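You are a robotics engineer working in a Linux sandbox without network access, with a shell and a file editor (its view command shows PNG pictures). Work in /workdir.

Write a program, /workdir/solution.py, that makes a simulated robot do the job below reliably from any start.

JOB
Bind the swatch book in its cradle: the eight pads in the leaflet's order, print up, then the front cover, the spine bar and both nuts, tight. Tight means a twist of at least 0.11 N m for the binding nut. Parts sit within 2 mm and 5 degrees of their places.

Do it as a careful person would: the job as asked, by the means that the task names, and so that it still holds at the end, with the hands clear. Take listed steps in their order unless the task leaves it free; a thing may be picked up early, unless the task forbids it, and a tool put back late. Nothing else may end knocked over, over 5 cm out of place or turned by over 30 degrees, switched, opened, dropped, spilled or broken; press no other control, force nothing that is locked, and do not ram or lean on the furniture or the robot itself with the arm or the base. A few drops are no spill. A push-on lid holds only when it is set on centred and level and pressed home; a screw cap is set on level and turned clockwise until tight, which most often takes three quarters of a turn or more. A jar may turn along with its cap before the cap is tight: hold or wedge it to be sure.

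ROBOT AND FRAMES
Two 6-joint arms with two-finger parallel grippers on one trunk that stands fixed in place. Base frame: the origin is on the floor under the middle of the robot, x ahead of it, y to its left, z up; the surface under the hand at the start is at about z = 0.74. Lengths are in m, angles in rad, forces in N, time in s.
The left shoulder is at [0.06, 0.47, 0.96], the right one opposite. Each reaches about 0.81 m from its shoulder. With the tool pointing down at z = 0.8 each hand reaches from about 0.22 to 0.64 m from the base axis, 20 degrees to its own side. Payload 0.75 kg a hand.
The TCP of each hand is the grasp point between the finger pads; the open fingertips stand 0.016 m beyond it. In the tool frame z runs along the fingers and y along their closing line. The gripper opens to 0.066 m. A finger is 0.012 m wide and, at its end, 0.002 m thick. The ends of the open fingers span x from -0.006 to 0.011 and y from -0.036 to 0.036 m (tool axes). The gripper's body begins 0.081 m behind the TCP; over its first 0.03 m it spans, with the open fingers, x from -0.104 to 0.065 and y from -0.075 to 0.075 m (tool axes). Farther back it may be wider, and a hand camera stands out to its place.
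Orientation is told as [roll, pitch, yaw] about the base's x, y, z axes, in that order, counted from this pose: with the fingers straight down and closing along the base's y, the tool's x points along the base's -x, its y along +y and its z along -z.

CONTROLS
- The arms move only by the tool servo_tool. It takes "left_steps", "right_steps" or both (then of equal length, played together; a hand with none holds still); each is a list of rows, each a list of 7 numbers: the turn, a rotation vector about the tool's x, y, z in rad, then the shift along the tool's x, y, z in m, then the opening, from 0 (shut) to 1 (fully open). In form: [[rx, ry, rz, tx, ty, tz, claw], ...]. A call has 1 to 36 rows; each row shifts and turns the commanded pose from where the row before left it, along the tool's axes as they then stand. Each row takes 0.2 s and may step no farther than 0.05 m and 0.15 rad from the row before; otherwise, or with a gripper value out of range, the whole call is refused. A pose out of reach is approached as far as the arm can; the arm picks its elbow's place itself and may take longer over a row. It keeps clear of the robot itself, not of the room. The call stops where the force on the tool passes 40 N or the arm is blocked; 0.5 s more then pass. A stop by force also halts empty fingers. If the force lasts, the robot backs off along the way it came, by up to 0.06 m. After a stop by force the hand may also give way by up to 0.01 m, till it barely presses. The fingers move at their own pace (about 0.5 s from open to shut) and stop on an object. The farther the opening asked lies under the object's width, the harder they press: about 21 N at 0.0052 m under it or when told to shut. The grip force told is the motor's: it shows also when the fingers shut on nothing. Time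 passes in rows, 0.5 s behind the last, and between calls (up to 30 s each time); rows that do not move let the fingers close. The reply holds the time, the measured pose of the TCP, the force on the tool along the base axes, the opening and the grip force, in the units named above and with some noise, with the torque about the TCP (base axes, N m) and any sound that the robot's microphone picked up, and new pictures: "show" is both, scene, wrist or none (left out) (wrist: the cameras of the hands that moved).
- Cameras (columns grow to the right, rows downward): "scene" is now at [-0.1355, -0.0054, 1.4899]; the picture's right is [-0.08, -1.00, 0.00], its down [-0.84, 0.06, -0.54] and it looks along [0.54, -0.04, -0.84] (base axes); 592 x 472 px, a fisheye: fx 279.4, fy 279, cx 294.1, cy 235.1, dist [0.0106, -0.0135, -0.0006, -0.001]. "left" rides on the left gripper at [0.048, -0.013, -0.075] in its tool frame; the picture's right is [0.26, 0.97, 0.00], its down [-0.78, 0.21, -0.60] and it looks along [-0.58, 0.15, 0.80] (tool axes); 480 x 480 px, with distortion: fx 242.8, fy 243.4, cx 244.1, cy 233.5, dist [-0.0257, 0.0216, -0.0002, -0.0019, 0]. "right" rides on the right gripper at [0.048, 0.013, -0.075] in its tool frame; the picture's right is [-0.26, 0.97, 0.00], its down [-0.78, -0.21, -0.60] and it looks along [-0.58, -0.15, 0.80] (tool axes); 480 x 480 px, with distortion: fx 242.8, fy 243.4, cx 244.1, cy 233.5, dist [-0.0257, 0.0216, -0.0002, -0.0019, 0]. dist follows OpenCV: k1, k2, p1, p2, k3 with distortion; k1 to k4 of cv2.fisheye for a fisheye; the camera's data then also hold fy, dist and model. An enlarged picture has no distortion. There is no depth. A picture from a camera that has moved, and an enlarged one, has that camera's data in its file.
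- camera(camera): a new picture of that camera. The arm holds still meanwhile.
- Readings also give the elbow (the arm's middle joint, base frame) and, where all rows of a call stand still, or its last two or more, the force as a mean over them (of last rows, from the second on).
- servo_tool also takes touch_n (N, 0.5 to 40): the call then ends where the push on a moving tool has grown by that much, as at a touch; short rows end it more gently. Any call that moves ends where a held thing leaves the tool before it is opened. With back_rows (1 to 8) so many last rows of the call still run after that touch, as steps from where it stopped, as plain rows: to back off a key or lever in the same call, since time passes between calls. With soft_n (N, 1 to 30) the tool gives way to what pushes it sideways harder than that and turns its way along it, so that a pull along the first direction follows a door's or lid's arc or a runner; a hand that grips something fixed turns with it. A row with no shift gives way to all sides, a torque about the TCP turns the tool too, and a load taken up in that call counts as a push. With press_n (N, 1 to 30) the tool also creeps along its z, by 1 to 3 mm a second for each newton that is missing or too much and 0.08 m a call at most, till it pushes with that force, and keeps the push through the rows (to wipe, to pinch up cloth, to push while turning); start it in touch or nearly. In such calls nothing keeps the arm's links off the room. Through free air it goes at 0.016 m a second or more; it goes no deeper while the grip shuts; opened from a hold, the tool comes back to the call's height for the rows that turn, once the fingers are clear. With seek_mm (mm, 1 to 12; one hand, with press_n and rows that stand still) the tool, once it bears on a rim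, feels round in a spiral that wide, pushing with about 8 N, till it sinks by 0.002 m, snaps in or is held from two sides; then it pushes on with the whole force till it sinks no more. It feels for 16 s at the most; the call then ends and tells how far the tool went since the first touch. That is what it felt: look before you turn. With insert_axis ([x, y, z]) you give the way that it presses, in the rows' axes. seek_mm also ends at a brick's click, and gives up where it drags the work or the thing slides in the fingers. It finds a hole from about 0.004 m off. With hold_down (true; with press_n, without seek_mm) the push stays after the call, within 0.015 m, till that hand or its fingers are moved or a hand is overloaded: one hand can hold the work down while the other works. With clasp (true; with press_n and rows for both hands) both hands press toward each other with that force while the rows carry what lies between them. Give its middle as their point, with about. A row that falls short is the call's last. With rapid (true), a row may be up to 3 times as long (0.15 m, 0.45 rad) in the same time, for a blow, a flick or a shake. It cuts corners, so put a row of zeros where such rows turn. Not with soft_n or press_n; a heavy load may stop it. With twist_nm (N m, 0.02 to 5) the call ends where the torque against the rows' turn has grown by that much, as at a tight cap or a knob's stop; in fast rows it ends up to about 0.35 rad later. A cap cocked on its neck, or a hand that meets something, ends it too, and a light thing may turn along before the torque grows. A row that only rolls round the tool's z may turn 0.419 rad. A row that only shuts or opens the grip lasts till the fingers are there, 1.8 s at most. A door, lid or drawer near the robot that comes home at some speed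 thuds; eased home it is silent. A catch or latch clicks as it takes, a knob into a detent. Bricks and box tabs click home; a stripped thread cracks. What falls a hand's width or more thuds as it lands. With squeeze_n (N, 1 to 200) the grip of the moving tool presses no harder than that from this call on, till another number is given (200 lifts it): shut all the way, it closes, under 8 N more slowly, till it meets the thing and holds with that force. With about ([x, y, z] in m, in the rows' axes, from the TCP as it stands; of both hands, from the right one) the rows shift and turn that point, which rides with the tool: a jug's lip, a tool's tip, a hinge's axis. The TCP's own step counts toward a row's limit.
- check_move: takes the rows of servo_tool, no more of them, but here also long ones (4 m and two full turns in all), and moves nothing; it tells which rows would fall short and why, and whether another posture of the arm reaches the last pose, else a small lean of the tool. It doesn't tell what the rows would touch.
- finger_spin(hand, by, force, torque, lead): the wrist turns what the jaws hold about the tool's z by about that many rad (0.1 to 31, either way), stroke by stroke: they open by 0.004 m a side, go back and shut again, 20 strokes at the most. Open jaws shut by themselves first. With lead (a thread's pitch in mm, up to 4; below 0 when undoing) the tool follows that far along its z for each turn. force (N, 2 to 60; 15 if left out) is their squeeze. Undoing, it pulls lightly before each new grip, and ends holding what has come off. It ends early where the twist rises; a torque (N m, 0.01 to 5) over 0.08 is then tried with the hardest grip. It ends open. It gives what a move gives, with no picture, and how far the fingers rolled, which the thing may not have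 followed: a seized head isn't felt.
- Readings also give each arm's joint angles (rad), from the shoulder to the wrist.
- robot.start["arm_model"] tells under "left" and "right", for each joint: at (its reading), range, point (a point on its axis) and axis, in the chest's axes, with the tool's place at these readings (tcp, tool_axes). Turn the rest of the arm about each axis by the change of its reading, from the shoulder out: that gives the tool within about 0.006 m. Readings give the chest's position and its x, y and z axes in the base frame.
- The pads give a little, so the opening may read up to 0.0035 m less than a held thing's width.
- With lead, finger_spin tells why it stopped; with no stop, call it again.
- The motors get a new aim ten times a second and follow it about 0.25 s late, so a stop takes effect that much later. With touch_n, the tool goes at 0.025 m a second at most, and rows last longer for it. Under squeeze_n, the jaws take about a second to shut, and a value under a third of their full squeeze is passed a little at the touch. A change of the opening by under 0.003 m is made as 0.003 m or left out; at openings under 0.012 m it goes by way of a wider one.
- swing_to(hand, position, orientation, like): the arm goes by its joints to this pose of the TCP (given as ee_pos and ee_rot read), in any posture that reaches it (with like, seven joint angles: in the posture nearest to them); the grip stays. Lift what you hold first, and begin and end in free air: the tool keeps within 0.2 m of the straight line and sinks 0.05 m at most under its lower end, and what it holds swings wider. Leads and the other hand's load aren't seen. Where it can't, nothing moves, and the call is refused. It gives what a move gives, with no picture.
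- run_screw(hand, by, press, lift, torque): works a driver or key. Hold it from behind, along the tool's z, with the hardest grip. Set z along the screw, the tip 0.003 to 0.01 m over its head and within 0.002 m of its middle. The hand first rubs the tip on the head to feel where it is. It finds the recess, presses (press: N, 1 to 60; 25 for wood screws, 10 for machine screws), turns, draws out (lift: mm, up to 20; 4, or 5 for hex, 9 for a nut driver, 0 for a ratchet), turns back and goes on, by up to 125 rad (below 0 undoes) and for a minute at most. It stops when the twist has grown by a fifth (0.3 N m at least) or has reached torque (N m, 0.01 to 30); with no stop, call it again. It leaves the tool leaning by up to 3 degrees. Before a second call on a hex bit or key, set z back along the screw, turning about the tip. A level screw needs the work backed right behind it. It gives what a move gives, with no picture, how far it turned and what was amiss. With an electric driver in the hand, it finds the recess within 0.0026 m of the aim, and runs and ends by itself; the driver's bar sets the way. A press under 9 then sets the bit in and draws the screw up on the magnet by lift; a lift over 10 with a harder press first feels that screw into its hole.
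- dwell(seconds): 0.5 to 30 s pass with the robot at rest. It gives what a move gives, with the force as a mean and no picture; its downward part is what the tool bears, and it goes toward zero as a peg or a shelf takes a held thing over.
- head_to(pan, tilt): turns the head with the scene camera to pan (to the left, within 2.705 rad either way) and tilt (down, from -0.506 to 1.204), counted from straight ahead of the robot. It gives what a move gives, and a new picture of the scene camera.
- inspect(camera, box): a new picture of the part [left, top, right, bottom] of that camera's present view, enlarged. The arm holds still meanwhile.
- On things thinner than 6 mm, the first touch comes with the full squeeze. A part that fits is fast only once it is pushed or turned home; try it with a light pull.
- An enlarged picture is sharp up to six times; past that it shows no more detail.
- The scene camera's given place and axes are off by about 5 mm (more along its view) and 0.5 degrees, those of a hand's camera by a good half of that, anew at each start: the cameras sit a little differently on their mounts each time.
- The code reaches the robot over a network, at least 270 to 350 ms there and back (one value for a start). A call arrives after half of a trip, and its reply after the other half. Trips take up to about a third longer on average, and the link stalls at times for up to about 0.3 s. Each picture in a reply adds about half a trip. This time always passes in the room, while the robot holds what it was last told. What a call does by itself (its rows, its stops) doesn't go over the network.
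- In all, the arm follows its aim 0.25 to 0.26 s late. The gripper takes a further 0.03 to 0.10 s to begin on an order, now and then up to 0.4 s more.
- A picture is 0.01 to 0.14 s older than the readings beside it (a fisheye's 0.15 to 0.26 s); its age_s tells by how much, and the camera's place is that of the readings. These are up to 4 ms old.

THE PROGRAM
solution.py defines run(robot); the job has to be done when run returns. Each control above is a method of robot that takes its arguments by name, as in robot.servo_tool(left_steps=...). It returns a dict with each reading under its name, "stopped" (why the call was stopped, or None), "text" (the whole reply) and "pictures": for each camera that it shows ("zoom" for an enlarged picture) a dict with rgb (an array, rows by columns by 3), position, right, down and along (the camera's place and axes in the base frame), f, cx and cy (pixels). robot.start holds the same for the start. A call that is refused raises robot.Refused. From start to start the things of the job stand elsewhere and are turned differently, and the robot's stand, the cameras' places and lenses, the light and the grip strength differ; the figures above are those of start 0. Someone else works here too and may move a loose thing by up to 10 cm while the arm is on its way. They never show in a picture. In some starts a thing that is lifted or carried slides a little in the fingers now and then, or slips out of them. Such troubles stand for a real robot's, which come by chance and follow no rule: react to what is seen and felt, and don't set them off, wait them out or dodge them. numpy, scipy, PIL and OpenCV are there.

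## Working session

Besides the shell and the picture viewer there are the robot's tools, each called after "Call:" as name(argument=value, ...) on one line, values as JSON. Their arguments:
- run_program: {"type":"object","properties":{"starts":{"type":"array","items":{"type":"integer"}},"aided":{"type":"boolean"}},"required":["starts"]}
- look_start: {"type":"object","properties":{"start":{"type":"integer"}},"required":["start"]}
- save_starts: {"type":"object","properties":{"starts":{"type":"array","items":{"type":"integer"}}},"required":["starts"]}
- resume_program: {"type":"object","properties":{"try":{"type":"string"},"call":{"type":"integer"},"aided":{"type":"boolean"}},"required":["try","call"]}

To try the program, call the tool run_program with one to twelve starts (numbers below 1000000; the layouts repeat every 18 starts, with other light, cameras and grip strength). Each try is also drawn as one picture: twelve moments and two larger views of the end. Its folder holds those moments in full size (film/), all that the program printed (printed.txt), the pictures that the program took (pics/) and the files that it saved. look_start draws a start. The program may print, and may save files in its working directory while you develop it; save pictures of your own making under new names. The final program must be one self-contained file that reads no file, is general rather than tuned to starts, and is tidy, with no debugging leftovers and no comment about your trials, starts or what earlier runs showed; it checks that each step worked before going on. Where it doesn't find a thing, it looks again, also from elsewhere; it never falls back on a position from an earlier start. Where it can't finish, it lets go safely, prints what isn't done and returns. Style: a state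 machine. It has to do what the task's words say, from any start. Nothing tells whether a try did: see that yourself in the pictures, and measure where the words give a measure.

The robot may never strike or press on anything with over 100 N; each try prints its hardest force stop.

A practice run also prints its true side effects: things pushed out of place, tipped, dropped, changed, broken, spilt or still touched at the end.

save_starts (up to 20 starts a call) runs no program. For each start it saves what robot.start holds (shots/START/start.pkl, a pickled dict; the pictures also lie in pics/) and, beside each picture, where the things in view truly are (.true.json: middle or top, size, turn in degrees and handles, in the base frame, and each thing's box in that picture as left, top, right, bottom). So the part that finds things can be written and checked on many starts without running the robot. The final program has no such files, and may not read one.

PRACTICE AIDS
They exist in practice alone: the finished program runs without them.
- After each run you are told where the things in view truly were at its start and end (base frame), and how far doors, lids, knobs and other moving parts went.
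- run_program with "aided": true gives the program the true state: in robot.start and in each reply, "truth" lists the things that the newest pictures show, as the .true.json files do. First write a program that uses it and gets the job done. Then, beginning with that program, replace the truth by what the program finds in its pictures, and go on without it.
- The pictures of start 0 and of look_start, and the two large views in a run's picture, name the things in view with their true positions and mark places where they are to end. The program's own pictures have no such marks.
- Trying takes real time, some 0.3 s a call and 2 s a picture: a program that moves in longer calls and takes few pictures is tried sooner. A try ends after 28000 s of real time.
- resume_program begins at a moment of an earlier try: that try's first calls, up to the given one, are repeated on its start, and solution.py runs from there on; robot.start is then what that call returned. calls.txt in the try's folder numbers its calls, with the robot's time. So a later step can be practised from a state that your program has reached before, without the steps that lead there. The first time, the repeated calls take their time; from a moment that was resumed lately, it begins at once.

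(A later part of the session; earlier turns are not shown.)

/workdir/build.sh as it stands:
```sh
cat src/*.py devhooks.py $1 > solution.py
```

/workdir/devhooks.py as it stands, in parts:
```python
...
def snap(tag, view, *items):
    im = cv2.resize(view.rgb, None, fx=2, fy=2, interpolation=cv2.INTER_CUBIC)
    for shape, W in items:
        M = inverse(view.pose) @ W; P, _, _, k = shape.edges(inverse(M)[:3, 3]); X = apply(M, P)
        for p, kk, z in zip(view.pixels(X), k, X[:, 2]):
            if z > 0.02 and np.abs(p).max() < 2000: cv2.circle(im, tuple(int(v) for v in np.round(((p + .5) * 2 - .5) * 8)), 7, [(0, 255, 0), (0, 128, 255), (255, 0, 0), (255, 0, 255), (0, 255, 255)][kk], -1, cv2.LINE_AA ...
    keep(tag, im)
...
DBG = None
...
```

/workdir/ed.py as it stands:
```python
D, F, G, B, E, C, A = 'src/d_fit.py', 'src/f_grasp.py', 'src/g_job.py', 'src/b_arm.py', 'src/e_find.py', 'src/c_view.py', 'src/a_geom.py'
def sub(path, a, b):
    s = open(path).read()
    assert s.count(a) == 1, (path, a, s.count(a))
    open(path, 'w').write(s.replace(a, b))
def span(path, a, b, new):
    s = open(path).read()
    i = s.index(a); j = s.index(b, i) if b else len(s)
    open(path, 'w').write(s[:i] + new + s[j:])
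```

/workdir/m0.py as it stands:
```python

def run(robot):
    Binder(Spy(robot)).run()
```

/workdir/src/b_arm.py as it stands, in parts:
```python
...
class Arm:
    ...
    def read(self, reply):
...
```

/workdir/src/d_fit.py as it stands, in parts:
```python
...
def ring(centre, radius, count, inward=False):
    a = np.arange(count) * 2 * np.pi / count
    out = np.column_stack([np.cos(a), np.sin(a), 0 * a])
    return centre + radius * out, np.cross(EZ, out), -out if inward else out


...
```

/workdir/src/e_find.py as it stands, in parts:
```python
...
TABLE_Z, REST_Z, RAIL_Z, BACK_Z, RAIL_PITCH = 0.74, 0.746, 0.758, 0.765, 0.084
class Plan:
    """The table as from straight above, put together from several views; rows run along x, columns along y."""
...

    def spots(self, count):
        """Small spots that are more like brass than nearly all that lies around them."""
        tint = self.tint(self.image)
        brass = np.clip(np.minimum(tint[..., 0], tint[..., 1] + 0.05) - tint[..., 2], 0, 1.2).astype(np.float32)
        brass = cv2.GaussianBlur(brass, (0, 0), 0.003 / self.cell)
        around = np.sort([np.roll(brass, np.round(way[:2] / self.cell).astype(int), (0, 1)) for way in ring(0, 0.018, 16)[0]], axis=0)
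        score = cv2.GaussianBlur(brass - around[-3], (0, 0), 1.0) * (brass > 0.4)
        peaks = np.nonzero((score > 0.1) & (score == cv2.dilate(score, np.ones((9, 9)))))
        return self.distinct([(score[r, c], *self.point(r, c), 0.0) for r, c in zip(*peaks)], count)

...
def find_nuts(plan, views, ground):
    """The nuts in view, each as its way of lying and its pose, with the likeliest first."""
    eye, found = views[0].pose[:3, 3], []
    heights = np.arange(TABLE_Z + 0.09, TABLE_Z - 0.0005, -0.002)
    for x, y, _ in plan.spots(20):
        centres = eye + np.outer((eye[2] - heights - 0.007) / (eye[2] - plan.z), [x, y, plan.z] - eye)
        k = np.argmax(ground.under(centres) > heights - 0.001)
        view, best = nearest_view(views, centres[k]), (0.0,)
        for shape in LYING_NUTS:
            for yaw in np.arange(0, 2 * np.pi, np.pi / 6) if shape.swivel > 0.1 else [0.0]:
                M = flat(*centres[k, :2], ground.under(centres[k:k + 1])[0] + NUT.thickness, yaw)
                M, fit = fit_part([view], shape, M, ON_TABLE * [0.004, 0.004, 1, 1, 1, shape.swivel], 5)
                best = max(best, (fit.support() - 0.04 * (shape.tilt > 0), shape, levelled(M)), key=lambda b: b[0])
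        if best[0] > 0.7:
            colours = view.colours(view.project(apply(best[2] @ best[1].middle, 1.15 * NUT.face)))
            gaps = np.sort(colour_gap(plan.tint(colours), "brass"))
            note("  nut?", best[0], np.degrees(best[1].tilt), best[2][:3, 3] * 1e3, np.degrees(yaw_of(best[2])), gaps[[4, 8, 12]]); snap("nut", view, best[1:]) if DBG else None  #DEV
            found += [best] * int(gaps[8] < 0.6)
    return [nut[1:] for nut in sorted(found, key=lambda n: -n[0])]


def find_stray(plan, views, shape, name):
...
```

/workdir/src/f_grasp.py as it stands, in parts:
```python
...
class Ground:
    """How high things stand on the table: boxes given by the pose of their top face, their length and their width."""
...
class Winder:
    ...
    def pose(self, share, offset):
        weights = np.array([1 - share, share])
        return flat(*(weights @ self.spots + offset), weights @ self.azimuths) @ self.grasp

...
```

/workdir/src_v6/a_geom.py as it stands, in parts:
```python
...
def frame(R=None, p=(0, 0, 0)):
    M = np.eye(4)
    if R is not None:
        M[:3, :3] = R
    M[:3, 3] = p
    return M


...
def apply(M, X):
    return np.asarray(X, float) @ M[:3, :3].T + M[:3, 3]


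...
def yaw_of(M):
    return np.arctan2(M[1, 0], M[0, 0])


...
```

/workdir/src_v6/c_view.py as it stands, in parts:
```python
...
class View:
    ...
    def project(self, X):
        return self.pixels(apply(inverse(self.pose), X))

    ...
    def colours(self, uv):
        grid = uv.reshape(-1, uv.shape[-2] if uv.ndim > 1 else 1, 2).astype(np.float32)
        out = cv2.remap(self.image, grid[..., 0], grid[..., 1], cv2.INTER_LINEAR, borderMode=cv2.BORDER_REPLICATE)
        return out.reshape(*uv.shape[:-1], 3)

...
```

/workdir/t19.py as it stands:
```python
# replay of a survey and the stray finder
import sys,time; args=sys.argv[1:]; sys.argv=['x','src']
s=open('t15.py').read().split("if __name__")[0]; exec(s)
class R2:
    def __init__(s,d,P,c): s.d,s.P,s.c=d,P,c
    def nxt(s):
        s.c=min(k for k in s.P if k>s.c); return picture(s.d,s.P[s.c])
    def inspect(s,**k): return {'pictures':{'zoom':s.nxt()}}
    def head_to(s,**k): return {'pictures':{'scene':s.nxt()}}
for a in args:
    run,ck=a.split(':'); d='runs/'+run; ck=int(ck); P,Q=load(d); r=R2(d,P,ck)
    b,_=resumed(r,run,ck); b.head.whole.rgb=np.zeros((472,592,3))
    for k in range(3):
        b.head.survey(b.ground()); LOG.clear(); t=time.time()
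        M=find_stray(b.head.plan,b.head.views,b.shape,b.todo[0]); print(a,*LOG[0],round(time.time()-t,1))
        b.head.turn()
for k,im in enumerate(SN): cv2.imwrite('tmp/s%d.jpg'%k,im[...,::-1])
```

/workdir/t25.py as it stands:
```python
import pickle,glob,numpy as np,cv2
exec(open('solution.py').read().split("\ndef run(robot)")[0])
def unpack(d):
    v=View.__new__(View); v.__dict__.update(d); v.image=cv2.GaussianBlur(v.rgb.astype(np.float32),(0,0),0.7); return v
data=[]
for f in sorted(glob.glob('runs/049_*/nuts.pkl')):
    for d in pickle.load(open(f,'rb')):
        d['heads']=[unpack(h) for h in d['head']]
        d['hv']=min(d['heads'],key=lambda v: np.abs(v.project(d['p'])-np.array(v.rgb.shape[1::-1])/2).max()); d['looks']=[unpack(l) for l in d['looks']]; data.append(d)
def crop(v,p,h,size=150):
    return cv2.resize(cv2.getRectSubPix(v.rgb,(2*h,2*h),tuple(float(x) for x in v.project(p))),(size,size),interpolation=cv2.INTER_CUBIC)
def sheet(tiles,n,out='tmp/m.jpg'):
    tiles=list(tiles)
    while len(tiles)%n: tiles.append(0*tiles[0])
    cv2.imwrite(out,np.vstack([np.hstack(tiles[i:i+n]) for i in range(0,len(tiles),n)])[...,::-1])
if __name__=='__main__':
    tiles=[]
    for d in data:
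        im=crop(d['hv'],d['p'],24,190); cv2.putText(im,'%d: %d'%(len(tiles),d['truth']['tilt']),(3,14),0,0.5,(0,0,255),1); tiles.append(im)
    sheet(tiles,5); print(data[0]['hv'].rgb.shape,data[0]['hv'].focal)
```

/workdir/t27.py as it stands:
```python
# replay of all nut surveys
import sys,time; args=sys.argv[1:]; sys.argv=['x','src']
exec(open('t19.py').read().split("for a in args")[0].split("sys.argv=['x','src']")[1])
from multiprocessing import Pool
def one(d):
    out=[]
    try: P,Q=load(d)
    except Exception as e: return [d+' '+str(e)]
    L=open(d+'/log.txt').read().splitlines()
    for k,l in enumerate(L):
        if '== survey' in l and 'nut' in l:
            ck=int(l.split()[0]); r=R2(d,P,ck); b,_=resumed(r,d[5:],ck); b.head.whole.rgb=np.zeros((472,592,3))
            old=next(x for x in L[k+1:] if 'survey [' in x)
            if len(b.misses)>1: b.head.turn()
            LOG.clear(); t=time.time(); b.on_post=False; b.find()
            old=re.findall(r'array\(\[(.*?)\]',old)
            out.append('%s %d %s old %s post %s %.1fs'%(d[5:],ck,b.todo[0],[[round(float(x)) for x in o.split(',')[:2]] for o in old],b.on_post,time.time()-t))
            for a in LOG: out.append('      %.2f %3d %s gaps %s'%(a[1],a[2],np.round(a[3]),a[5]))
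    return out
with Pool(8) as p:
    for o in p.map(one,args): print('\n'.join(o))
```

```bash
cd /workdir && cat > e32.py <<'EOF'
from ed import *
span(E,"        if best[0] > 0.7:\n            colours = view.colours(view.project(apply(best[2]","    return [nut[1:]",'''        if best[0] > 0.7:
            middle = best[2] @ best[1].middle[:, 3]
            facing = frame(view.pose[:3, :3], middle[:3])
            inner, outer = (np.sort(plan.brass(view.colours(view.project(apply(facing, np.vstack([ring(0, r, 16)[0] for r in radii]))))))
                            for radii in ((0.003, 0.006), (0.014, 0.016)))
            note("  nut?", best[0], np.degrees(best[1].tilt), best[2][:3, 3] * 1e3, np.degrees(yaw_of(best[2])), np.r_[inner[[4, 8, 16]], outer[[16, 24, 28]]]); snap("nut", view, best[1:]) if DBG else None  #DEV
            found += [best] * int(inner[8] > outer[24] + 0.1)
''')
sub(E,'''        tint = self.tint(self.image)
        brass = np.clip(np.minimum(tint[..., 0], tint[..., 1] + 0.05) - tint[..., 2], 0, 1.2).astype(np.float32)
        brass = cv2.GaussianBlur(brass, (0, 0), 0.003 / self.cell)
''','''        brass = cv2.GaussianBlur(self.brass(self.image).astype(np.float32), (0, 0), 0.003 / self.cell)
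''')
sub(E,"    def spots(self, count):",'''    def brass(self, colours):
        """How much yellower than the table colours are."""
        tint = self.tint(colours)
        return np.clip(np.minimum(tint[..., 0], tint[..., 1] + 0.05) - tint[..., 2], 0, 1.2)

    def spots(self, count):''')
EOF
PYTHONPATH=. python3 e32.py; sh build.sh m0.py; sed -i 's/Pool(8)/Pool(2)/' t27.py; python3 t27.py runs/048_start{101,93,94,97,95} runs/044_start{79,82,83} runs/042_start{37,40}| cut -c1-150 > tmp/o.txt; grep -v "^     " tmp/o.txt | wc -l; grep "^     " tmp/o.txt | tr -d '[]' | awk '{d=$8-$11; k=($1>0.93)?"hi":"lo"; if (k=="lo" && d>-0.1 || k=="hi") print k,d,$0}' | sort -k1,1 -k2,2n | cut -c1-110 | awk '$1=="lo" || NR<=8'
cat > t28.py <<'EOF'
exec(open('t25.py').read().split("if __name__")[0])
LOG=[]
def note(*a): LOG.append(a)
seen=set()
for d in data:
    plan=Plan(d['heads'],0.762,(0.22,-0.6),(0.82,0.5),0.002); LOG.clear()
    find_nuts(plan,d['heads'],Ground(TABLE_Z))
    print(d['truth']['tilt'],[(round(a[1],2),round(a[2]),round(a[4]),a[5]) for a in LOG if np.hypot(*(a[3][:2]-d['p'][:2]*1e3))<15])
EOF
python3 t28.py
```

```text
29
hi 0.74       1.00   0  575. -109.  822. gaps 0.74 0.77 0.84 0.01 0.03 0.04
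hi 0.75       0.97   0  362. -367.  752. gaps 0.72 0.75 0.79 0.   0.   0.01
hi 0.76       0.98   0  421. -284.  752. gaps 0.75 0.77 0.82 0.   0.01 0.01
hi 0.76       1.00   0  404. -407.  752. gaps 0.75 0.78 0.81 0.01 0.02 0.02
hi 0.76       1.00   0  405. -409.  752. gaps 0.75 0.78 0.81 0.01 0.02 0.02
hi 0.77       0.95   0  409. -383.  752. gaps 0.74 0.78 0.81 0.   0.01 0.01
hi 0.77       0.97   0  421. -326.  752. gaps 0.75 0.78 0.82 0.   0.01 0.01
hi 0.77       0.98   0  472. -358.  752. gaps 0.75 0.78 0.81 0.   0.01 0.01
lo -0.1       0.78  47 425. 511. 752. gaps 0.79 0.81 0.87 0.8  0.91 0.98
lo -0.09       0.73  47 388. 506. 752. gaps 0.78 0.81 0.9  0.73 0.9  0.92
lo -0.09       0.77  90 390. 504. 752. gaps 0.77 0.83 0.87 0.79 0.92 0.93
lo -0.08       0.70  47 421. 507. 752. gaps 0.81 0.84 0.86 0.83 0.92 0.95
lo -0.08       0.77  47 530. -74. 822. gaps 0.   0.07 0.34 0.   0.15 0.37
lo -0.07       0.73  47 388. 506. 752. gaps 0.78 0.81 0.9  0.74 0.88 0.91
lo -0.07       0.74  47 388. 506. 752. gaps 0.79 0.81 0.9  0.75 0.88 0.91
lo -0.07       0.76  47 426. 511. 752. gaps 0.8  0.84 0.9  0.79 0.91 0.99
lo -0.07       0.83  47 425. 511. 752. gaps 0.81 0.84 0.87 0.77 0.91 1.  
lo -0.06       0.72  47  291. -189.  752. gaps 0.   0.   0.59 0.   0.06 0.08
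lo -0.06       0.73  47 388. 506. 752. gaps 0.78 0.82 0.88 0.73 0.88 0.91
lo -0.06       0.75  47 430. 511. 752. gaps 0.83 0.87 0.9  0.78 0.93 0.97
lo -0.06       0.78  47 385. 503. 752. gaps 0.74 0.79 0.86 0.76 0.85 0.88
lo -0.06       0.90  47 377. 507. 752. gaps 0.66 0.75 0.84 0.68 0.81 0.86
lo -0.05       0.75  47 450. 504. 752. gaps 0.79 0.8  0.87 0.72 0.85 0.87
lo -0.05       0.80  47 391. 506. 752. gaps 0.79 0.82 0.85 0.76 0.87 0.93
lo -0.04       0.73  47 430. 511. 752. gaps 0.83 0.88 0.9  0.78 0.92 0.98
lo -0.04       0.73  47 612. -88. 822. gaps 0.   0.   0.26 0.   0.04 0.31
lo -0.04       0.74  47 477. 500. 752. gaps 0.67 0.69 0.71 0.19 0.73 0.75
lo -0.04       0.75  47 428. 510. 752. gaps 0.8  0.84 0.88 0.78 0.88 0.96
lo -0.04       0.82  90 389. 508. 752. gaps 0.83 0.87 0.9  0.8  0.91 0.93
lo -0.03       0.72  90 487. 507. 752. gaps 0.81 0.85 0.89 0.74 0.88 1.07
lo -0.03       0.77  90 387. 506. 752. gaps 0.84 0.85 0.9  0.79 0.88 0.92
lo -0.02       0.74  47 433. 510. 752. gaps 0.84 0.88 0.89 0.79 0.9  0.94
lo -0.02       0.81  90 542. -45. 820. gaps 0.28 0.33 0.42 0.03 0.35 0.51
lo -0.01       0.82  47 433. 509. 752. gaps 0.84 0.87 0.9  0.79 0.88 0.94
lo -0.01       0.87  47 375. 508. 752. gaps 0.72 0.78 0.87 0.74 0.79 0.83
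lo 0.01       0.71  47 646. 495. 752. gaps 0.83 0.85 0.88 0.71 0.84 0.9 
lo 0.01       0.72  47 593. 497. 752. gaps 0.89 0.9  0.93 0.77 0.89 0.91
lo 0.01       0.75  47 490. 510. 752. gaps 0.81 0.86 0.89 0.77 0.85 0.89
lo 0.01       0.77  90 451. 506. 752. gaps 0.82 0.86 0.89 0.74 0.85 0.9 
lo 0.02       0.74   0 561. 507. 752. gaps 0.9  0.94 0.96 0.9  0.92 0.97
lo 0.03       0.74  90 602. 498. 752. gaps 0.87 0.9  0.92 0.72 0.87 0.92
lo 0.03       0.74  90 605. 500. 752. gaps 0.88 0.89 0.91 0.76 0.86 0.89
lo 0.03       0.82 180 389. 511. 752. gaps 0.85 0.88 0.92 0.77 0.85 0.87
lo 0.04       0.79  90 385. 507. 752. gaps 0.83 0.87 0.91 0.76 0.83 0.89
lo 0.05       0.87  47 540.  -4. 821. gaps 0.22 0.3  0.39 0.04 0.25 0.39
lo 0.06       0.75   0 386. 508. 752. gaps 0.86 0.89 0.9  0.79 0.83 0.87
lo 0.08       0.91  47 612. -54. 822. gaps 0.39 0.45 0.53 0.02 0.37 0.44
lo 0.09       0.82  47 593. -42. 822. gaps 0.34 0.36 0.42 0.01 0.27 0.39
lo 0.09       0.84  90 606. -74. 821. gaps 0.25 0.35 0.42 0.   0.26 0.44
lo 0.1       0.73  47 549. -74. 783. gaps 0.37 0.43 0.5  0.   0.33 0.42
lo 0.1       0.75  47 584.  94. 819. gaps 0.14 0.34 0.41 0.02 0.24 0.4 
lo 0.11       0.71  47 549. -74. 783. gaps 0.37 0.42 0.51 0.   0.31 0.4 
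lo 0.11       0.76  47 549. -74. 783. gaps 0.39 0.41 0.51 0.   0.3  0.43
lo 0.11       0.76  47 549. -74. 784. gaps 0.36 0.42 0.5  0.   0.31 0.42
lo 0.12       0.80  90 550. -29. 820. gaps 0.38 0.4  0.5  0.   0.28 0.36
lo 0.13       0.82  47 542. -72. 821. gaps 0.37 0.43 0.54 0.   0.3  0.41
lo 0.13       0.88  90 492.  32. 819. gaps 0.39 0.44 0.54 0.   0.31 0.4 
lo 0.14       0.77  47 552. -67. 820. gaps 0.37 0.44 0.55 0.   0.3  0.47
lo 0.14       0.77  90 550. -69. 821. gaps 0.41 0.44 0.55 0.   0.3  0.46
lo 0.14       0.80  90 584.  95. 819. gaps 0.13 0.35 0.43 0.01 0.21 0.41
lo 0.16       0.81  47 512.  30. 781. gaps 0.34 0.45 0.53 0.   0.29 0.42
lo 0.16       0.82  90 541. -68. 821. gaps 0.23 0.33 0.4  0.   0.17 0.43
lo 0.16       0.82  90 541. -69. 820. gaps 0.15 0.32 0.4  0.   0.16 0.47
lo 0.16       0.82  90 542. -71. 822. gaps 0.37 0.43 0.53 0.   0.27 0.43
lo 0.16       0.84  47 613. -50. 821. gaps 0.42 0.46 0.51 0.   0.3  0.43
lo 0.16       0.85  47 592.  93. 819. gaps 0.4  0.44 0.5  0.   0.28 0.39
lo 0.16       0.85  47 592.  93. 819. gaps 0.4  0.44 0.51 0.   0.28 0.39
lo 0.17       0.91  47 612. -49. 824. gaps 0.42 0.44 0.52 0.02 0.27 0.39
lo 0.18       0.73  90 548. -74. 784. gaps 0.31 0.43 0.5  0.   0.25 0.44
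lo 0.19       0.80  47 510.  55. 781. gaps 0.4  0.44 0.51 0.   0.25 0.42
lo 0.19       0.87  90 585.  65. 819. gaps 0.21 0.35 0.44 0.   0.16 0.43
lo 0.2       0.72  90 548. -73. 783. gaps 0.32 0.4  0.5  0.   0.2  0.41
lo 0.2       0.82  90 594.  69. 819. gaps 0.36 0.44 0.5  0.   0.24 0.44
lo 0.2       0.89  90 541. -42. 821. gaps 0.28 0.39 0.42 0.04 0.19 0.44
lo 0.21       0.71  90 548. -50. 783. gaps 0.35 0.46 0.5  0.   0.25 0.39
lo 0.21       0.79  47 546. -78. 821. gaps 0.34 0.47 0.54 0.   0.26 0.48
lo 0.21       0.81  90 532. -43. 822. gaps 0.23 0.36 0.41 0.01 0.15 0.35
lo 0.22       0.71  90 548. -49. 783. gaps 0.41 0.42 0.49 0.   0.2  0.35
lo 0.22       0.76  47 548. -74. 783. gaps 0.31 0.43 0.5  0.   0.21 0.44
lo 0.22       0.82  90 594.  66. 819. gaps 0.42 0.45 0.52 0.   0.23 0.42
lo 0.24       0.78  47 586. -34. 822. gaps 0.04 0.28 0.34 0.   0.04 0.33
lo 0.24       0.87  90 615. -77. 821. gaps 0.39 0.45 0.56 0.01 0.21 0.49
lo 0.25       0.71  47 548. -48. 784. gaps 0.4  0.45 0.49 0.   0.2  0.36
lo 0.25       0.71  47 548. -49. 783. gaps 0.4  0.44 0.5  0.   0.19 0.34
lo 0.25       0.73  47 548. -48. 783. gaps 0.4  0.45 0.5  0.   0.2  0.36
lo 0.26       0.74  47 548. -48. 783. gaps 0.39 0.45 0.51 0.   0.19 0.37
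lo 0.26       0.80  47 594. -67. 822. gaps 0.34 0.37 0.42 0.   0.11 0.36
lo 0.27       0.74  47 548. -48. 784. gaps 0.4  0.44 0.49 0.   0.17 0.37
lo 0.28       0.70  47  493. -203.  775. gaps 0.57 0.71 0.79 0.   0.43 0.46
lo 0.29       0.74  90 548. -47. 783. gaps 0.35 0.45 0.5  0.   0.16 0.36
lo 0.29       0.79  47 531. -39. 822. gaps 0.09 0.32 0.38 0.   0.03 0.36
lo 0.29       0.87  90 541. -44. 822. gaps 0.41 0.44 0.53 0.   0.15 0.32
lo 0.31       0.85  47 546. -53. 821. gaps 0.44 0.49 0.54 0.   0.18 0.38
lo 0.32       0.75  47  493. -203.  775. gaps 0.7  0.74 0.78 0.   0.42 0.44
lo 0.32       0.81  47 540. -45. 821. gaps 0.4  0.45 0.51 0.   0.13 0.31
lo 0.32       0.83  90 550.  -2. 820. gaps 0.32 0.39 0.48 0.01 0.07 0.35
lo 0.32       0.85  90 492.  61. 819. gaps 0.39 0.44 0.57 0.   0.12 0.33
lo 0.33       0.77  90  494. -204.  775. gaps 0.7  0.74 0.8  0.   0.41 0.43
lo 0.34       0.87  47 612. -75. 823. gaps 0.42 0.44 0.52 0.   0.1  0.42
lo 0.35       0.73  47  494. -203.  775. gaps 0.72 0.76 0.8  0.   0.41 0.46
lo 0.38       0.82  90 552. -39. 820. gaps 0.37 0.46 0.53 0.   0.08 0.36
lo 0.39       0.79  47 551. -43. 821. gaps 0.22 0.46 0.55 0.   0.07 0.41
lo 0.7       0.78  90 657. -16. 752. gaps 0.8  0.81 0.83 0.01 0.11 0.25
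lo 0.71       0.78  90 657. -16. 752. gaps 0.79 0.81 0.83 0.01 0.1  0.26
lo 0.74       0.84  90  365. -368.  752. gaps 0.68 0.75 0.79 0.   0.01 0.01
lo 0.75       0.76  90  496. -308.  752. gaps 0.73 0.75 0.83 0.   0.   0.05
lo 0.75       0.81  90  365. -368.  752. gaps 0.68 0.76 0.79 0.   0.01 0.01
lo 0.75       0.82  90  365. -368.  752. gaps 0.69 0.76 0.79 0.   0.01 0.01
lo 0.76       0.84  90  365. -368.  752. gaps 0.69 0.76 0.79 0.   0.   0.01
lo 0.77       0.79  90  496. -308.  752. gaps 0.74 0.77 0.84 0.   0.   0.07
lo 0.77       0.81  90  496. -308.  752. gaps 0.72 0.77 0.81 0.   0.   0.05
lo 0.78       0.77   0 660. -13. 752. gaps 0.77 0.8  0.82 0.   0.02 0.03
lo 0.78       0.78  47 658. -14. 752. gaps 0.78 0.8  0.83 0.   0.02 0.03
lo 0.78       0.78  90  496. -308.  752. gaps 0.75 0.78 0.86 0.   0.   0.03
lo 0.78       0.81   0 660. -13. 752. gaps 0.79 0.8  0.82 0.   0.02 0.03
lo 0.78       0.82   0 660. -13. 752. gaps 0.78 0.8  0.83 0.   0.02 0.04
lo 0.82       0.91  47  435. -412.  752. gaps 0.81 0.84 0.95 0.01 0.02 0.02
lo 0.82       0.91 180  439. -415.  752. gaps 0.82 0.84 0.93 0.01 0.02 0.03
lo 0.83       0.91 180  439. -415.  752. gaps 0.81 0.85 0.94 0.01 0.02 0.02
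lo 0.83       0.91 180  439. -415.  752. gaps 0.81 0.85 0.95 0.01 0.02 0.03
lo 0.84       0.91 180  439. -415.  752. gaps 0.83 0.86 0.91 0.01 0.02 0.02
lo 0.84       0.93 180  439. -415.  752. gaps 0.8  0.86 0.95 0.02 0.02 0.03
lo 0.85       0.91 180  439. -415.  752. gaps 0.86 0.87 0.92 0.01 0.02 0.02
90 [(np.float64(0.87), 90, -113, array([0.43, 0.46, 0.62, 0.  , 0.  , 0.  ], dtype=float32))]
180 [(np.float64(0.96), 180, 0, array([0.81, 0.85, 0.92, 0.  , 0.01, 0.01], dtype=float32))]
90 [(np.float64(0.93), 90, 7, array([0.75, 0.79, 0.85, 0.  , 0.01, 0.01], dtype=float32))]
0 [(np.float64(0.98), 0, 0, array([0.77, 0.82, 0.84, 0.  , 0.  , 0.01], dtype=float32))]
90 [(np.float64(0.84), 90, 67, array([0.72, 0.77, 0.81, 0.  , 0.  , 0.01], dtype=float32))]
0 [(np.float64(1.0), 0, 0, array([0.78, 0.82, 0.83, 0.  , 0.01, 0.01], dtype=float32))]
180 []
0 [(np.float64(0.95), 0, 0, array([0.77, 0.79, 0.81, 0.01, 0.01, 0.02], dtype=float32))]
180 [(np.float64(0.91), 180, 0, array([0.84, 0.87, 0.95, 0.  , 0.  , 0.01], dtype=float32))]
180 [(np.float64(0.91), 180, 0, array([0.8 , 0.84, 0.93, 0.01, 0.02, 0.02], dtype=float32))]
180 [(np.float64(0.94), 180, 0, array([0.85, 0.86, 0.96, 0.01, 0.01, 0.02], dtype=float32))]
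0 [(np.float64(0.94), 0, 0, array([0.77, 0.79, 0.82, 0.01, 0.01, 0.02], dtype=float32))]
47 [(np.float64(0.91), 47, 149, array([0.76, 0.78, 0.8 , 0.  , 0.01, 0.03], dtype=float32))]
47 []
90 [(np.float64(0.96), 90, 152, array([0.78, 0.8 , 0.82, 0.  , 0.  , 0.  ], dtype=float32))]
```

```bash
cd /workdir && ls && wc -l src/*.py && cat build.sh strip.sh res.sh
```

```text
an10.py
an11.py
an12.py
an13.py
an14.py
an15.py
an16.py
an17.py
an18.py
an19.py
an2.py
an20.py
an3.py
an4.py
an5.py
an6.py
an7.py
an8.py
an9.py
build.sh
crop.py
dev.py
devhooks.py
e1.py
e10.py
e11.py
e12.py
e13.py
e14.py
e15.py
e16.py
e17.py
e18.py
e19.py
e2.py
e20.py
e21.py
e22.py
e23.py
e24.py
e25.py
e26.py
e27.py
e28.py
e29.py
e3.py
e30.py
e31.py
e32.py
e4.py
e5.py
e6.py
e7.py
e8.py
e9.py
ed.py
final.py
kin0.py
lib0.py
m0.py
m1.py
m2.py
m3.py
m4.py
m5.py
mont.py
pics
plot.py
res.sh
runs
shots
solution.py
src
src_v1
src_v2
src_v3
src_v4
src_v5
src_v6
start0
strip.sh
t1.py
t10.py
t11.py
t12.py
t13.py
t14.py
t15.py
t16.py
t17.py
t18.py
t19.py
t2.py
t20.py
t21.py
t22.py
t23.py
t24.py
t25.py
t26.py
t27.py
t28.py
t3.py
t4.py
t5.py
t6.py
t7.py
t8.py
t9.py
tmp
vis0.py
   155 src/a_geom.py
   324 src/b_arm.py
    64 src/c_view.py
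   262 src/d_fit.py
   332 src/e_find.py
   205 src/f_grasp.py
   635 src/g_job.py
  1977 total
cat src/*.py devhooks.py $1 > solution.py
cat src/*.py | grep -v '#DEV$' > final.py
printf '\n\ndef run(robot):\n    Binder(robot).run()\n' >> final.py
# usage: sh res.sh run call
(cat src/*.py devhooks.py; echo "RESUME=('$1',$2)"; cat ${3:-m1.py}) > solution.py
```

```bash
cd /workdir && cat src/e_find.py
```

```text
# ---------------------------------------------------------------- finding the parts from the head

TABLE_Z, REST_Z, RAIL_Z, BACK_Z, RAIL_PITCH = 0.74, 0.746, 0.758, 0.765, 0.084


class Plan:
    """The table as from straight above, put together from several views; rows run along x, columns along y."""

    def __init__(self, views, z, low, high, cell):
        self.low, self.cell, self.z = np.array(low), cell, z
        x, y = np.meshgrid(np.arange(low[0], high[0], cell), np.arange(low[1], high[1], cell), indexing="ij")
        points = np.stack([x, y, np.full_like(x, z)], -1)
        total, weight = np.zeros(x.shape + (3,), np.float32), np.zeros(x.shape, np.float32)
        for view in views:
            uv = view.project(points)
            w = np.minimum(uv, np.array(view.rgb.shape[1::-1]) - 1 - uv).min(-1).astype(np.float32) * view.shows(uv)
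            total += view.colours(uv) * w[..., None]
            weight += w
        self.known = weight > 0
        self.image = total / np.maximum(weight, 1e-6)[..., None]
        seen = self.image[self.known]
        plain = seen[np.ptp(np.log(seen + 10), axis=1) < 0.35]
        self.grey = np.median(plain[plain.sum(1) > np.percentile(plain.sum(1), 30)], axis=0)
        self.image[~self.known] = self.grey

    def point(self, row, column):
        return self.low + self.cell * np.array([row, column])

    def plates(self, shapes, count):
        """For each shape, the poses at which the picture has the most of its outline."""
        image = np.sqrt(self.image + 8)
        height, width = image.shape[:2]
        side = int(np.hypot(height, width))
        found = [[] for _ in shapes]
        for yaw in np.radians(np.arange(-180, 0, 3.0)):
            c, s = np.cos(yaw), np.sin(yaw)
            A = np.array([[s, c, 0], [c, -s, 0]])
            A[:, 2] = np.array([width, height]) / 2 - A[:, :2] @ [side / 2, side / 2]
            turned = cv2.warpAffine(image, A, (side, side), flags=cv2.INTER_LINEAR | cv2.WARP_INVERSE_MAP, borderMode=cv2.BORDER_REPLICATE)
            inside = cv2.warpAffine(self.known.astype(np.uint8), A, (side, side), flags=cv2.WARP_INVERSE_MAP)
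            along, across = cv2.Sobel(turned, -1, 1, 0, scale=0.125), cv2.Sobel(turned, -1, 0, 1, scale=0.125)
            for shape, best in zip(shapes, found):
                a, b = round(shape.length / 2 / self.cell), round(shape.width / 2 / self.cell)
                long = self.edge_strength(across, (a // 2, 1))
                short = self.edge_strength(along, (1, 3 * b // 2))
                score = sum(np.roll(long, (i * b, j * a // 4), (0, 1)) for i in (1, -1) for j in (3, 1, -1, -3)) / 12
                score = inside * (score + (np.roll(short, a, 1) + np.roll(short, -a, 1)) / 6)
                if shape is BAR:
                    face = cv2.blur(turned, (3 * a // 2, b)) / np.sqrt(self.grey + 8)
                    score *= (face.min(-1) > 0.92) & (np.ptp(face, axis=-1) < 0.15)
                for v, u in zip(*np.nonzero((score > 0.45) & (score == cv2.dilate(score, np.ones((15, 15)))))):
                    column, row = A @ [u, v, 1]
                    best.append((score[v, u], *self.point(row, column), yaw))
        return [self.distinct(best, count) for best in found]

    def tint(self, colour):
        return np.log((colour + 10) / (self.grey + 10))

    def name(self, colour):
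        """The pad or cover that has a colour, or None."""
        gap, name = min((colour_gap(self.tint(colour), name), name) for name in PAD_COLOURS + ["cover"])
        return name if gap < 0.45 else None

    def patches(self, name, count):
        """The poses of patches of about a plate's length that are more like a named colour than what lies around them."""
        gaps, found = colour_gap(self.tint(self.image), name), []
        for level in np.arange(0.1, 0.5, 0.03):
            mask = cv2.morphologyEx(((gaps < level) & self.known).astype(np.uint8), cv2.MORPH_OPEN, np.ones((4, 4)))
            for outline in cv2.findContours(mask, cv2.RETR_EXTERNAL, cv2.CHAIN_APPROX_SIMPLE)[0]:
                corners = self.low + self.cell * (cv2.boxPoints(cv2.minAreaRect(outline))[:, ::-1] - 0.5)
                width, length = sorted(corners[[0, 2]] - corners[1], key=np.linalg.norm)
                if 0.12 < np.linalg.norm(length) < 0.18 and 0.015 < np.linalg.norm(width) < 0.085:
                    fill = cv2.contourArea(outline) * self.cell ** 2 / np.linalg.norm(length) / np.linalg.norm(width)
                    found.append((fill - 0.3 * level, *corners.mean(0), np.arctan2(length[1], length[0])))
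        return self.distinct(found, count)

    def brass(self, colours):
        """How much yellower than the table colours are."""
        tint = self.tint(colours)
        return np.clip(np.minimum(tint[..., 0], tint[..., 1] + 0.05) - tint[..., 2], 0, 1.2)

    def spots(self, count):
        """Small spots that are more like brass than nearly all that lies around them."""
        brass = cv2.GaussianBlur(self.brass(self.image).astype(np.float32), (0, 0), 0.003 / self.cell)
        around = np.sort([np.roll(brass, np.round(way[:2] / self.cell).astype(int), (0, 1)) for way in ring(0, 0.018, 16)[0]], axis=0)
        score = cv2.GaussianBlur(brass - around[-3], (0, 0), 1.0) * (brass > 0.4)
        peaks = np.nonzero((score > 0.1) & (score == cv2.dilate(score, np.ones((9, 9)))))
        return self.distinct([(score[r, c], *self.point(r, c), 0.0) for r, c in zip(*peaks)], count)

    def locate(self, view, spread):
        """The camera pose near the view's own at which its colours agree best with the plan's, and how well."""
        def marks(image):
            log = np.log(image + 15)
            return log - 0.7 * log.mean(-1, keepdims=True)

        rows, columns = np.nonzero(self.known[::4, ::4])
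        points = np.column_stack([self.low + 4 * self.cell * np.column_stack([rows, columns]), np.full(len(rows), self.z)])
        near = view.shows(view.project(points), -40) & (unit(points - view.pose[:3, 3]) @ view.pose[:3, 2] > 0.6)
        if near.sum() < 100:
            return view.pose, 0.0
        keep = np.flatnonzero(near)[::1 + near.sum() // 1200]
        points = points[keep]
        expected = marks(cv2.GaussianBlur(self.image, (0, 0), 1.5))[4 * rows[keep], 4 * columns[keep]]
        seen = marks(cv2.GaussianBlur(view.image, (0, 0), 3))
        random = np.random.default_rng(0)
        mean, scatter = np.zeros(6), np.diag(np.square(spread))
        for count in [500] + 11 * [120]:
            trials = random.multivariate_normal(mean, scatter, count)
            uv = view.pixels(np.array([apply(inverse(view.pose @ small(x)), points) for x in trials]))
            w = view.shows(uv)[..., None].astype(np.float32)
            a, b = cv2.remap(seen, uv.astype(np.float32), None, cv2.INTER_NEAREST), expected[None]
            a, b = [w * (m - (w * m).sum(1, keepdims=True) / (w.sum(1, keepdims=True) + 1)) for m in (a, b)]
            score = (a * b).sum((1, 2)) / np.sqrt((a * a).sum((1, 2)) * (b * b).sum((1, 2)) + 1e-6)
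            best = trials[np.argsort(0.004 * np.square(trials / spread).sum(1) - score)[:16]]
            scatter = 0.3 * scatter + 0.7 * np.cov(best.T) + 0.2 * np.outer(best.mean(0) - mean, best.mean(0) - mean)
            mean = best.mean(0)
        return view.pose @ small(mean), score.max()

    @staticmethod
    def edge_strength(gradient, window):
        g = cv2.blur(gradient, window)
        g = cv2.dilate(cv2.transform(g * g, np.ones((1, 3))), np.ones((3, 1) if window[1] == 1 else (1, 3)))
        return g / (g + 0.35 ** 2)

    @staticmethod
    def distinct(found, count):
        kept = []
        for _, x, y, yaw in sorted(found, reverse=True):
            if len(kept) < count and all(np.hypot(x - k[0], y - k[1]) > 0.012 for k in kept):
                kept.append((x, y, yaw))
        return kept


COLOURS = {"purple": (0.0, -0.64, 0.05), "blue": (-0.75, -0.14, 0.37), "green": (-0.69, -0.02, -0.52),
           "yellow": (0.5, 0.45, -0.6), "orange": (0.45, 0.03, -0.7), "red": (0.4, -0.78, -0.62),
           "pink": (0.45, 0.12, 0.33), "white": (0.53, 0.56, 0.58), "cover": (-0.65, -0.6, -0.52),
           "brass": (-0.1, -0.25, -1.0)}
PAD_COLOURS = list(COLOURS)[:8]


def colour_gap(tint, name):
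    """How unlike a named colour a tint is; tints are logarithms of a colour over the table's."""
    d = tint - COLOURS[name]
    return np.hypot(np.linalg.norm(d - d.mean(-1, keepdims=True), axis=-1), 0.6 * d.mean(-1))


def sighted(views, shape, M, reach=7):
    """Fits a flat-lying part; gives its pose, a grade from 0 to 1, and its colour."""
    views = [v for v in views if v.shows(v.project(M[:3, 3]), 0)]
    if not views:
        return M, 0.0, np.zeros(3)
    M, fit = fit_part(views, shape, M, ON_TABLE * [0.004, 0.004, 1, 1, 1, 0.04], reach)
    k = int(np.argmax([s.share for s in fit.searches]))
    colour = face_colour(views[k], shape, inverse(views[k].pose) @ M)
    if colour is None:
        return M, 0.0, np.zeros(3)
    marks = fit.support(k, (POST,)) if shape is BACK else fit.support(k, (HOLE,))
    return levelled(M), min(fit.support(k, (RIM,)) + 0.1, marks + 0.35, 1.0), colour


def nearest_view(views, point):
    return min(views, key=lambda v: np.abs(v.project(point) - np.array(v.rgb.shape[1::-1]) / 2).max())


def find_plates(plan, views):
    """All plates that lie level in view, as {name: [pose, ...]} with the likeliest first."""
    plates, bars = plan.plates([PAD, BAR], 18)
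    seen = []
    for x, y, yaw in plates:
        M, grade, colour = max((sighted(views, PAD, flat(x, y, RAIL_Z + PAD.thickness, yaw + turn)) for turn in (0, np.pi)),
                               key=lambda s: s[1])
        name = plan.name(colour)
        if name != "cover":
            seen += [(name, M, grade)] * (name is not None)
            continue
        back = max((sighted(views, BACK, flat(x + dx, y, BACK_Z, yaw)) for dx in (-0.004, 0.004)), key=lambda s: s[1])
        if back[1] > 0.7:
            seen.append(("back", *back[:2]))
        else:
            seen.append(("cover", *sighted(views, COVER, flat(*M[:2, 3], RAIL_Z + COVER.thickness, yaw_of(M)))[:2]))
    for x, y, yaw in bars[:8]:
        seen.append(("bar", *sighted(views, BAR, flat(x, y, RAIL_Z + BAR.thickness, yaw))[:2]))
    found = {}
    for name, M, grade in sorted(seen, key=lambda s: -s[2]):
        if grade > 0.7 and all(np.linalg.norm((M - N)[:2, 3]) > 0.015 for N in found.get(name, [])):
            found.setdefault(name, []).append(M)
    return found


def find_nuts(plan, views, ground):
    """The nuts in view, each as its way of lying and its pose, with the likeliest first."""
    eye, found = views[0].pose[:3, 3], []
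    heights = np.arange(TABLE_Z + 0.09, TABLE_Z - 0.0005, -0.002)
    for x, y, _ in plan.spots(20):
        centres = eye + np.outer((eye[2] - heights - 0.007) / (eye[2] - plan.z), [x, y, plan.z] - eye)
        k = np.argmax(ground.under(centres) > heights - 0.001)
        view, best = nearest_view(views, centres[k]), (0.0,)
        for shape in LYING_NUTS:
            for yaw in np.arange(0, 2 * np.pi, np.pi / 6) if shape.swivel > 0.1 else [0.0]:
                M = flat(*centres[k, :2], ground.under(centres[k:k + 1])[0] + NUT.thickness, yaw)
                M, fit = fit_part([view], shape, M, ON_TABLE * [0.004, 0.004, 1, 1, 1, shape.swivel], 5)
                best = max(best, (fit.support() - 0.04 * (shape.tilt > 0), shape, levelled(M)), key=lambda b: b[0])
        if best[0] > 0.7:
            middle = best[2] @ best[1].middle[:, 3]
            facing = frame(view.pose[:3, :3], middle[:3])
            inner, outer = (np.sort(plan.brass(view.colours(view.project(apply(facing, np.vstack([ring(0, r, 16)[0] for r in radii]))))))
                            for radii in ((0.003, 0.006), (0.014, 0.016)))
            note("  nut?", best[0], np.degrees(best[1].tilt), best[2][:3, 3] * 1e3, np.degrees(yaw_of(best[2])), np.r_[inner[[4, 8, 16]], outer[[16, 24, 28]]]); snap("nut", view, best[1:]) if DBG else None  #DEV
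            found += [best] * int(inner[8] > outer[24] + 0.1)
    return [nut[1:] for nut in sorted(found, key=lambda n: -n[0])]


def find_stray(plan, views, shape, name):
    """The pose of a plate that may lie at any height and tilted, or None."""
    places = plan.plates([BAR], 5)[0] if shape is BAR else plan.patches(name, 3)
    best = 0.7, None
    for x, y, yaw in places:
        M = flat(x, y, plan.z, yaw)
        view = nearest_view(views, M[:3, 3])
        colour = face_colour(view, shape, inverse(view.pose) @ M)
        if colour is None or shape.dull and plan.name(colour) != name:
            continue
        across = unit(np.cross(view.pose[:3, 3] - M[:3, 3], M[:3, 0])) @ M[:3, :3]
        for pitch, roll, turn in product((0, 0.2, -0.2), (0, 0.25, -0.25, 0.5, -0.5), (0, np.pi)[:2 - (shape is BAR)]):
            guess = M @ frame(rot(pitch * across) @ rot(roll * EX) @ rot(turn * EZ))
            N, fit = fit_part([view], shape, guess, np.array([0.02, 0.02, 0.02, 0.15, 0.1, 0.06]), 12)
            grade = 0.6 * fit.support(0, (RIM,)) + 0.4 * fit.support(0, (HOLE,)) - 0.1 * tilt_of(N)
            grade -= 20 * max(0.0, TABLE_Z - 0.003 - apply(N, shape.hull)[:, 2].min())
            if grade > best[0]:
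                best = grade, N
    note("stray", name, len(places), best[0], None if best[1] is None else (best[1][:3, 3] * 1e3, np.degrees(rotvec(levelled(best[1])[:3, :3].T @ best[1][:3, :3])), np.degrees(yaw_of(best[1]))))  #DEV
    if best[1] is not None: snap("stray", min(views, key=lambda v: np.abs(v.project(best[1][:3, 3]) - 296).max()), (shape, best[1]))  #DEV
    return best[1]


def read_leaflet(view):
    """The pads' colours as panels 2 to 9 of the leaflet show them and the leaflet's corners in the picture, or None."""
    light = cv2.GaussianBlur(view.image.min(-1), (0, 0), 0.8)
    readings = []
    for level in np.percentile(light, 98) * np.arange(0.92, 0.6, -0.04):
        paper = cv2.morphologyEx((light > level).astype(np.uint8), cv2.MORPH_CLOSE, np.ones((5, 5)))
        paper = cv2.drawContours(paper, cv2.findContours(paper, cv2.RETR_EXTERNAL, cv2.CHAIN_APPROX_NONE)[0], -1, 1, -1)
        outlines = cv2.findContours(cv2.morphologyEx(paper, cv2.MORPH_OPEN, np.ones((31, 31))), cv2.RETR_EXTERNAL, cv2.CHAIN_APPROX_NONE)[0]
        if not outlines:
            continue
        outline = max(outlines, key=cv2.contourArea)[:, 0]
        corners = np.float32([outline[np.argmax(outline @ way)] for way in ((-1, -1), (1, -1), (1, 1), (-1, 1))])
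        if cv2.contourArea(corners) < 0.05 * light.size:
            continue
        sheet = cv2.warpPerspective(view.image, cv2.getPerspectiveTransform(corners, np.float32([[0, 0], [500, 0], [500, 400], [0, 400]])), (500, 400))
        white = np.percentile(sheet.reshape(-1, 3), 75, axis=0)
        tints = []
        for panel in range(1, 9):
            u, v = 58 + 96 * (panel % 5), 99 + 114 * (panel // 5)
            tints.append(np.log((np.median(sheet[v - 4:v + 5, u - 18:u + 19], axis=(0, 1)) + 10) / (white + 10)) + 0.5)
        gaps = np.array([[colour_gap(tint, name) for name in PAD_COLOURS] for tint in tints])
        panels, colours = linear_sum_assignment(gaps)
        readings.append((gaps[panels, colours].max(), [PAD_COLOURS[k] for k in colours], corners))
    best = min(readings, key=lambda r: r[0], default=None)
    return best[1:] if best and best[0] < 0.4 else None


class Head:
    """The scene camera. Its axes, levelled on the pads, are the table's axes for everything else."""

    AIMS = [(-0.1, 0.8), (0.1, 0.7), (-0.3, 0.9)]

    def __init__(self, robot):
        self.robot, self.error, self.turns, self.levelled = robot, np.eye(4), 0, False
        self.whole = self.leaflet = self.plan = None

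    def turn(self):
        """Takes the next of its aims."""
        pan, tilt = self.AIMS[self.turns % len(self.AIMS)]
        self.turns += 1
        self.whole = View(self.robot.head_to(pan=pan, tilt=tilt)["pictures"]["scene"])

    def zoom(self, point, half):
        size = np.array(self.whole.rgb.shape[1::-1])
        u, v = np.clip(self.whole.project(np.array(point, float)), half, size - half).astype(int).tolist()
        view = View(self.robot.inspect(camera="scene", box=[u - half, v - half, u + half, v + half])["pictures"]["zoom"])
        view.pose = self.whole.pose @ self.error @ inverse(self.whole.pose) @ view.pose
        if self.leaflet is not None:
            view.cover(self.leaflet @ view.pose[:3, :3], 3)
        return view

    def aside(self, seen, point):
        """How far a point lies from the line of sight to another."""
        eye = self.views[0].pose[:3, 3]
        return np.linalg.norm(np.cross(unit(seen - eye), point - eye))

    def read_order(self):
        view = self.zoom([0.8, 0.02, 0.87], 100)
        reading = read_leaflet(view)
        if reading:
            self.leaflet = view.rays(reading[1])
            return reading[0]
        return None

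    def survey(self):
        self.views = [self.zoom([0.49, y, 0.76], 70) for y in (0.24, -0.07, -0.38)]
        self.draw()

    def draw(self):
        self.plan = Plan(self.views, 0.762, (0.22, -0.6), (0.82, 0.5), 0.002)

    def level(self, names, found):
        """Levels the camera on the named pads, and finds the plates anew."""
        for _ in range(2):
            self.tilt([found[name][0] for name in names if name in found])
            self.draw()
            found = find_plates(self.plan, self.views)
        self.levelled = True
        return found

    def tilt(self, pads):
        """Corrects the camera's height and tilt so that pads on their rails come out at their true size."""
        eye = self.views[0].pose[:3, 3].copy()
        H, g = np.diag(1 / np.square([0.008, 0.01, 0.01])), np.zeros(3)
        for M in pads:
            N, _ = fit_part([v for v in self.views if v.shows(v.project(M[:3, 3]), 30)], PAD, M, np.array([0.03] * 3 + [0.01, 0.01, 0.04]), 4)
            lever = np.array([1, N[1, 3] - eye[1], eye[0] - N[0, 3]]) / 0.001
            H += np.outer(lever, lever)
            g += lever * (M[2, 3] - N[2, 3]) / 0.001
        x = np.linalg.solve(H, g)
        change = shift(eye) @ small([0, 0, x[0], x[1], x[2], 0]) @ shift(-eye)
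        self.error = inverse(self.whole.pose) @ change @ self.whole.pose @ self.error
        self.leaflet = self.leaflet @ change[:3, :3].T
        for view in self.views:
            view.pose = change @ view.pose
```

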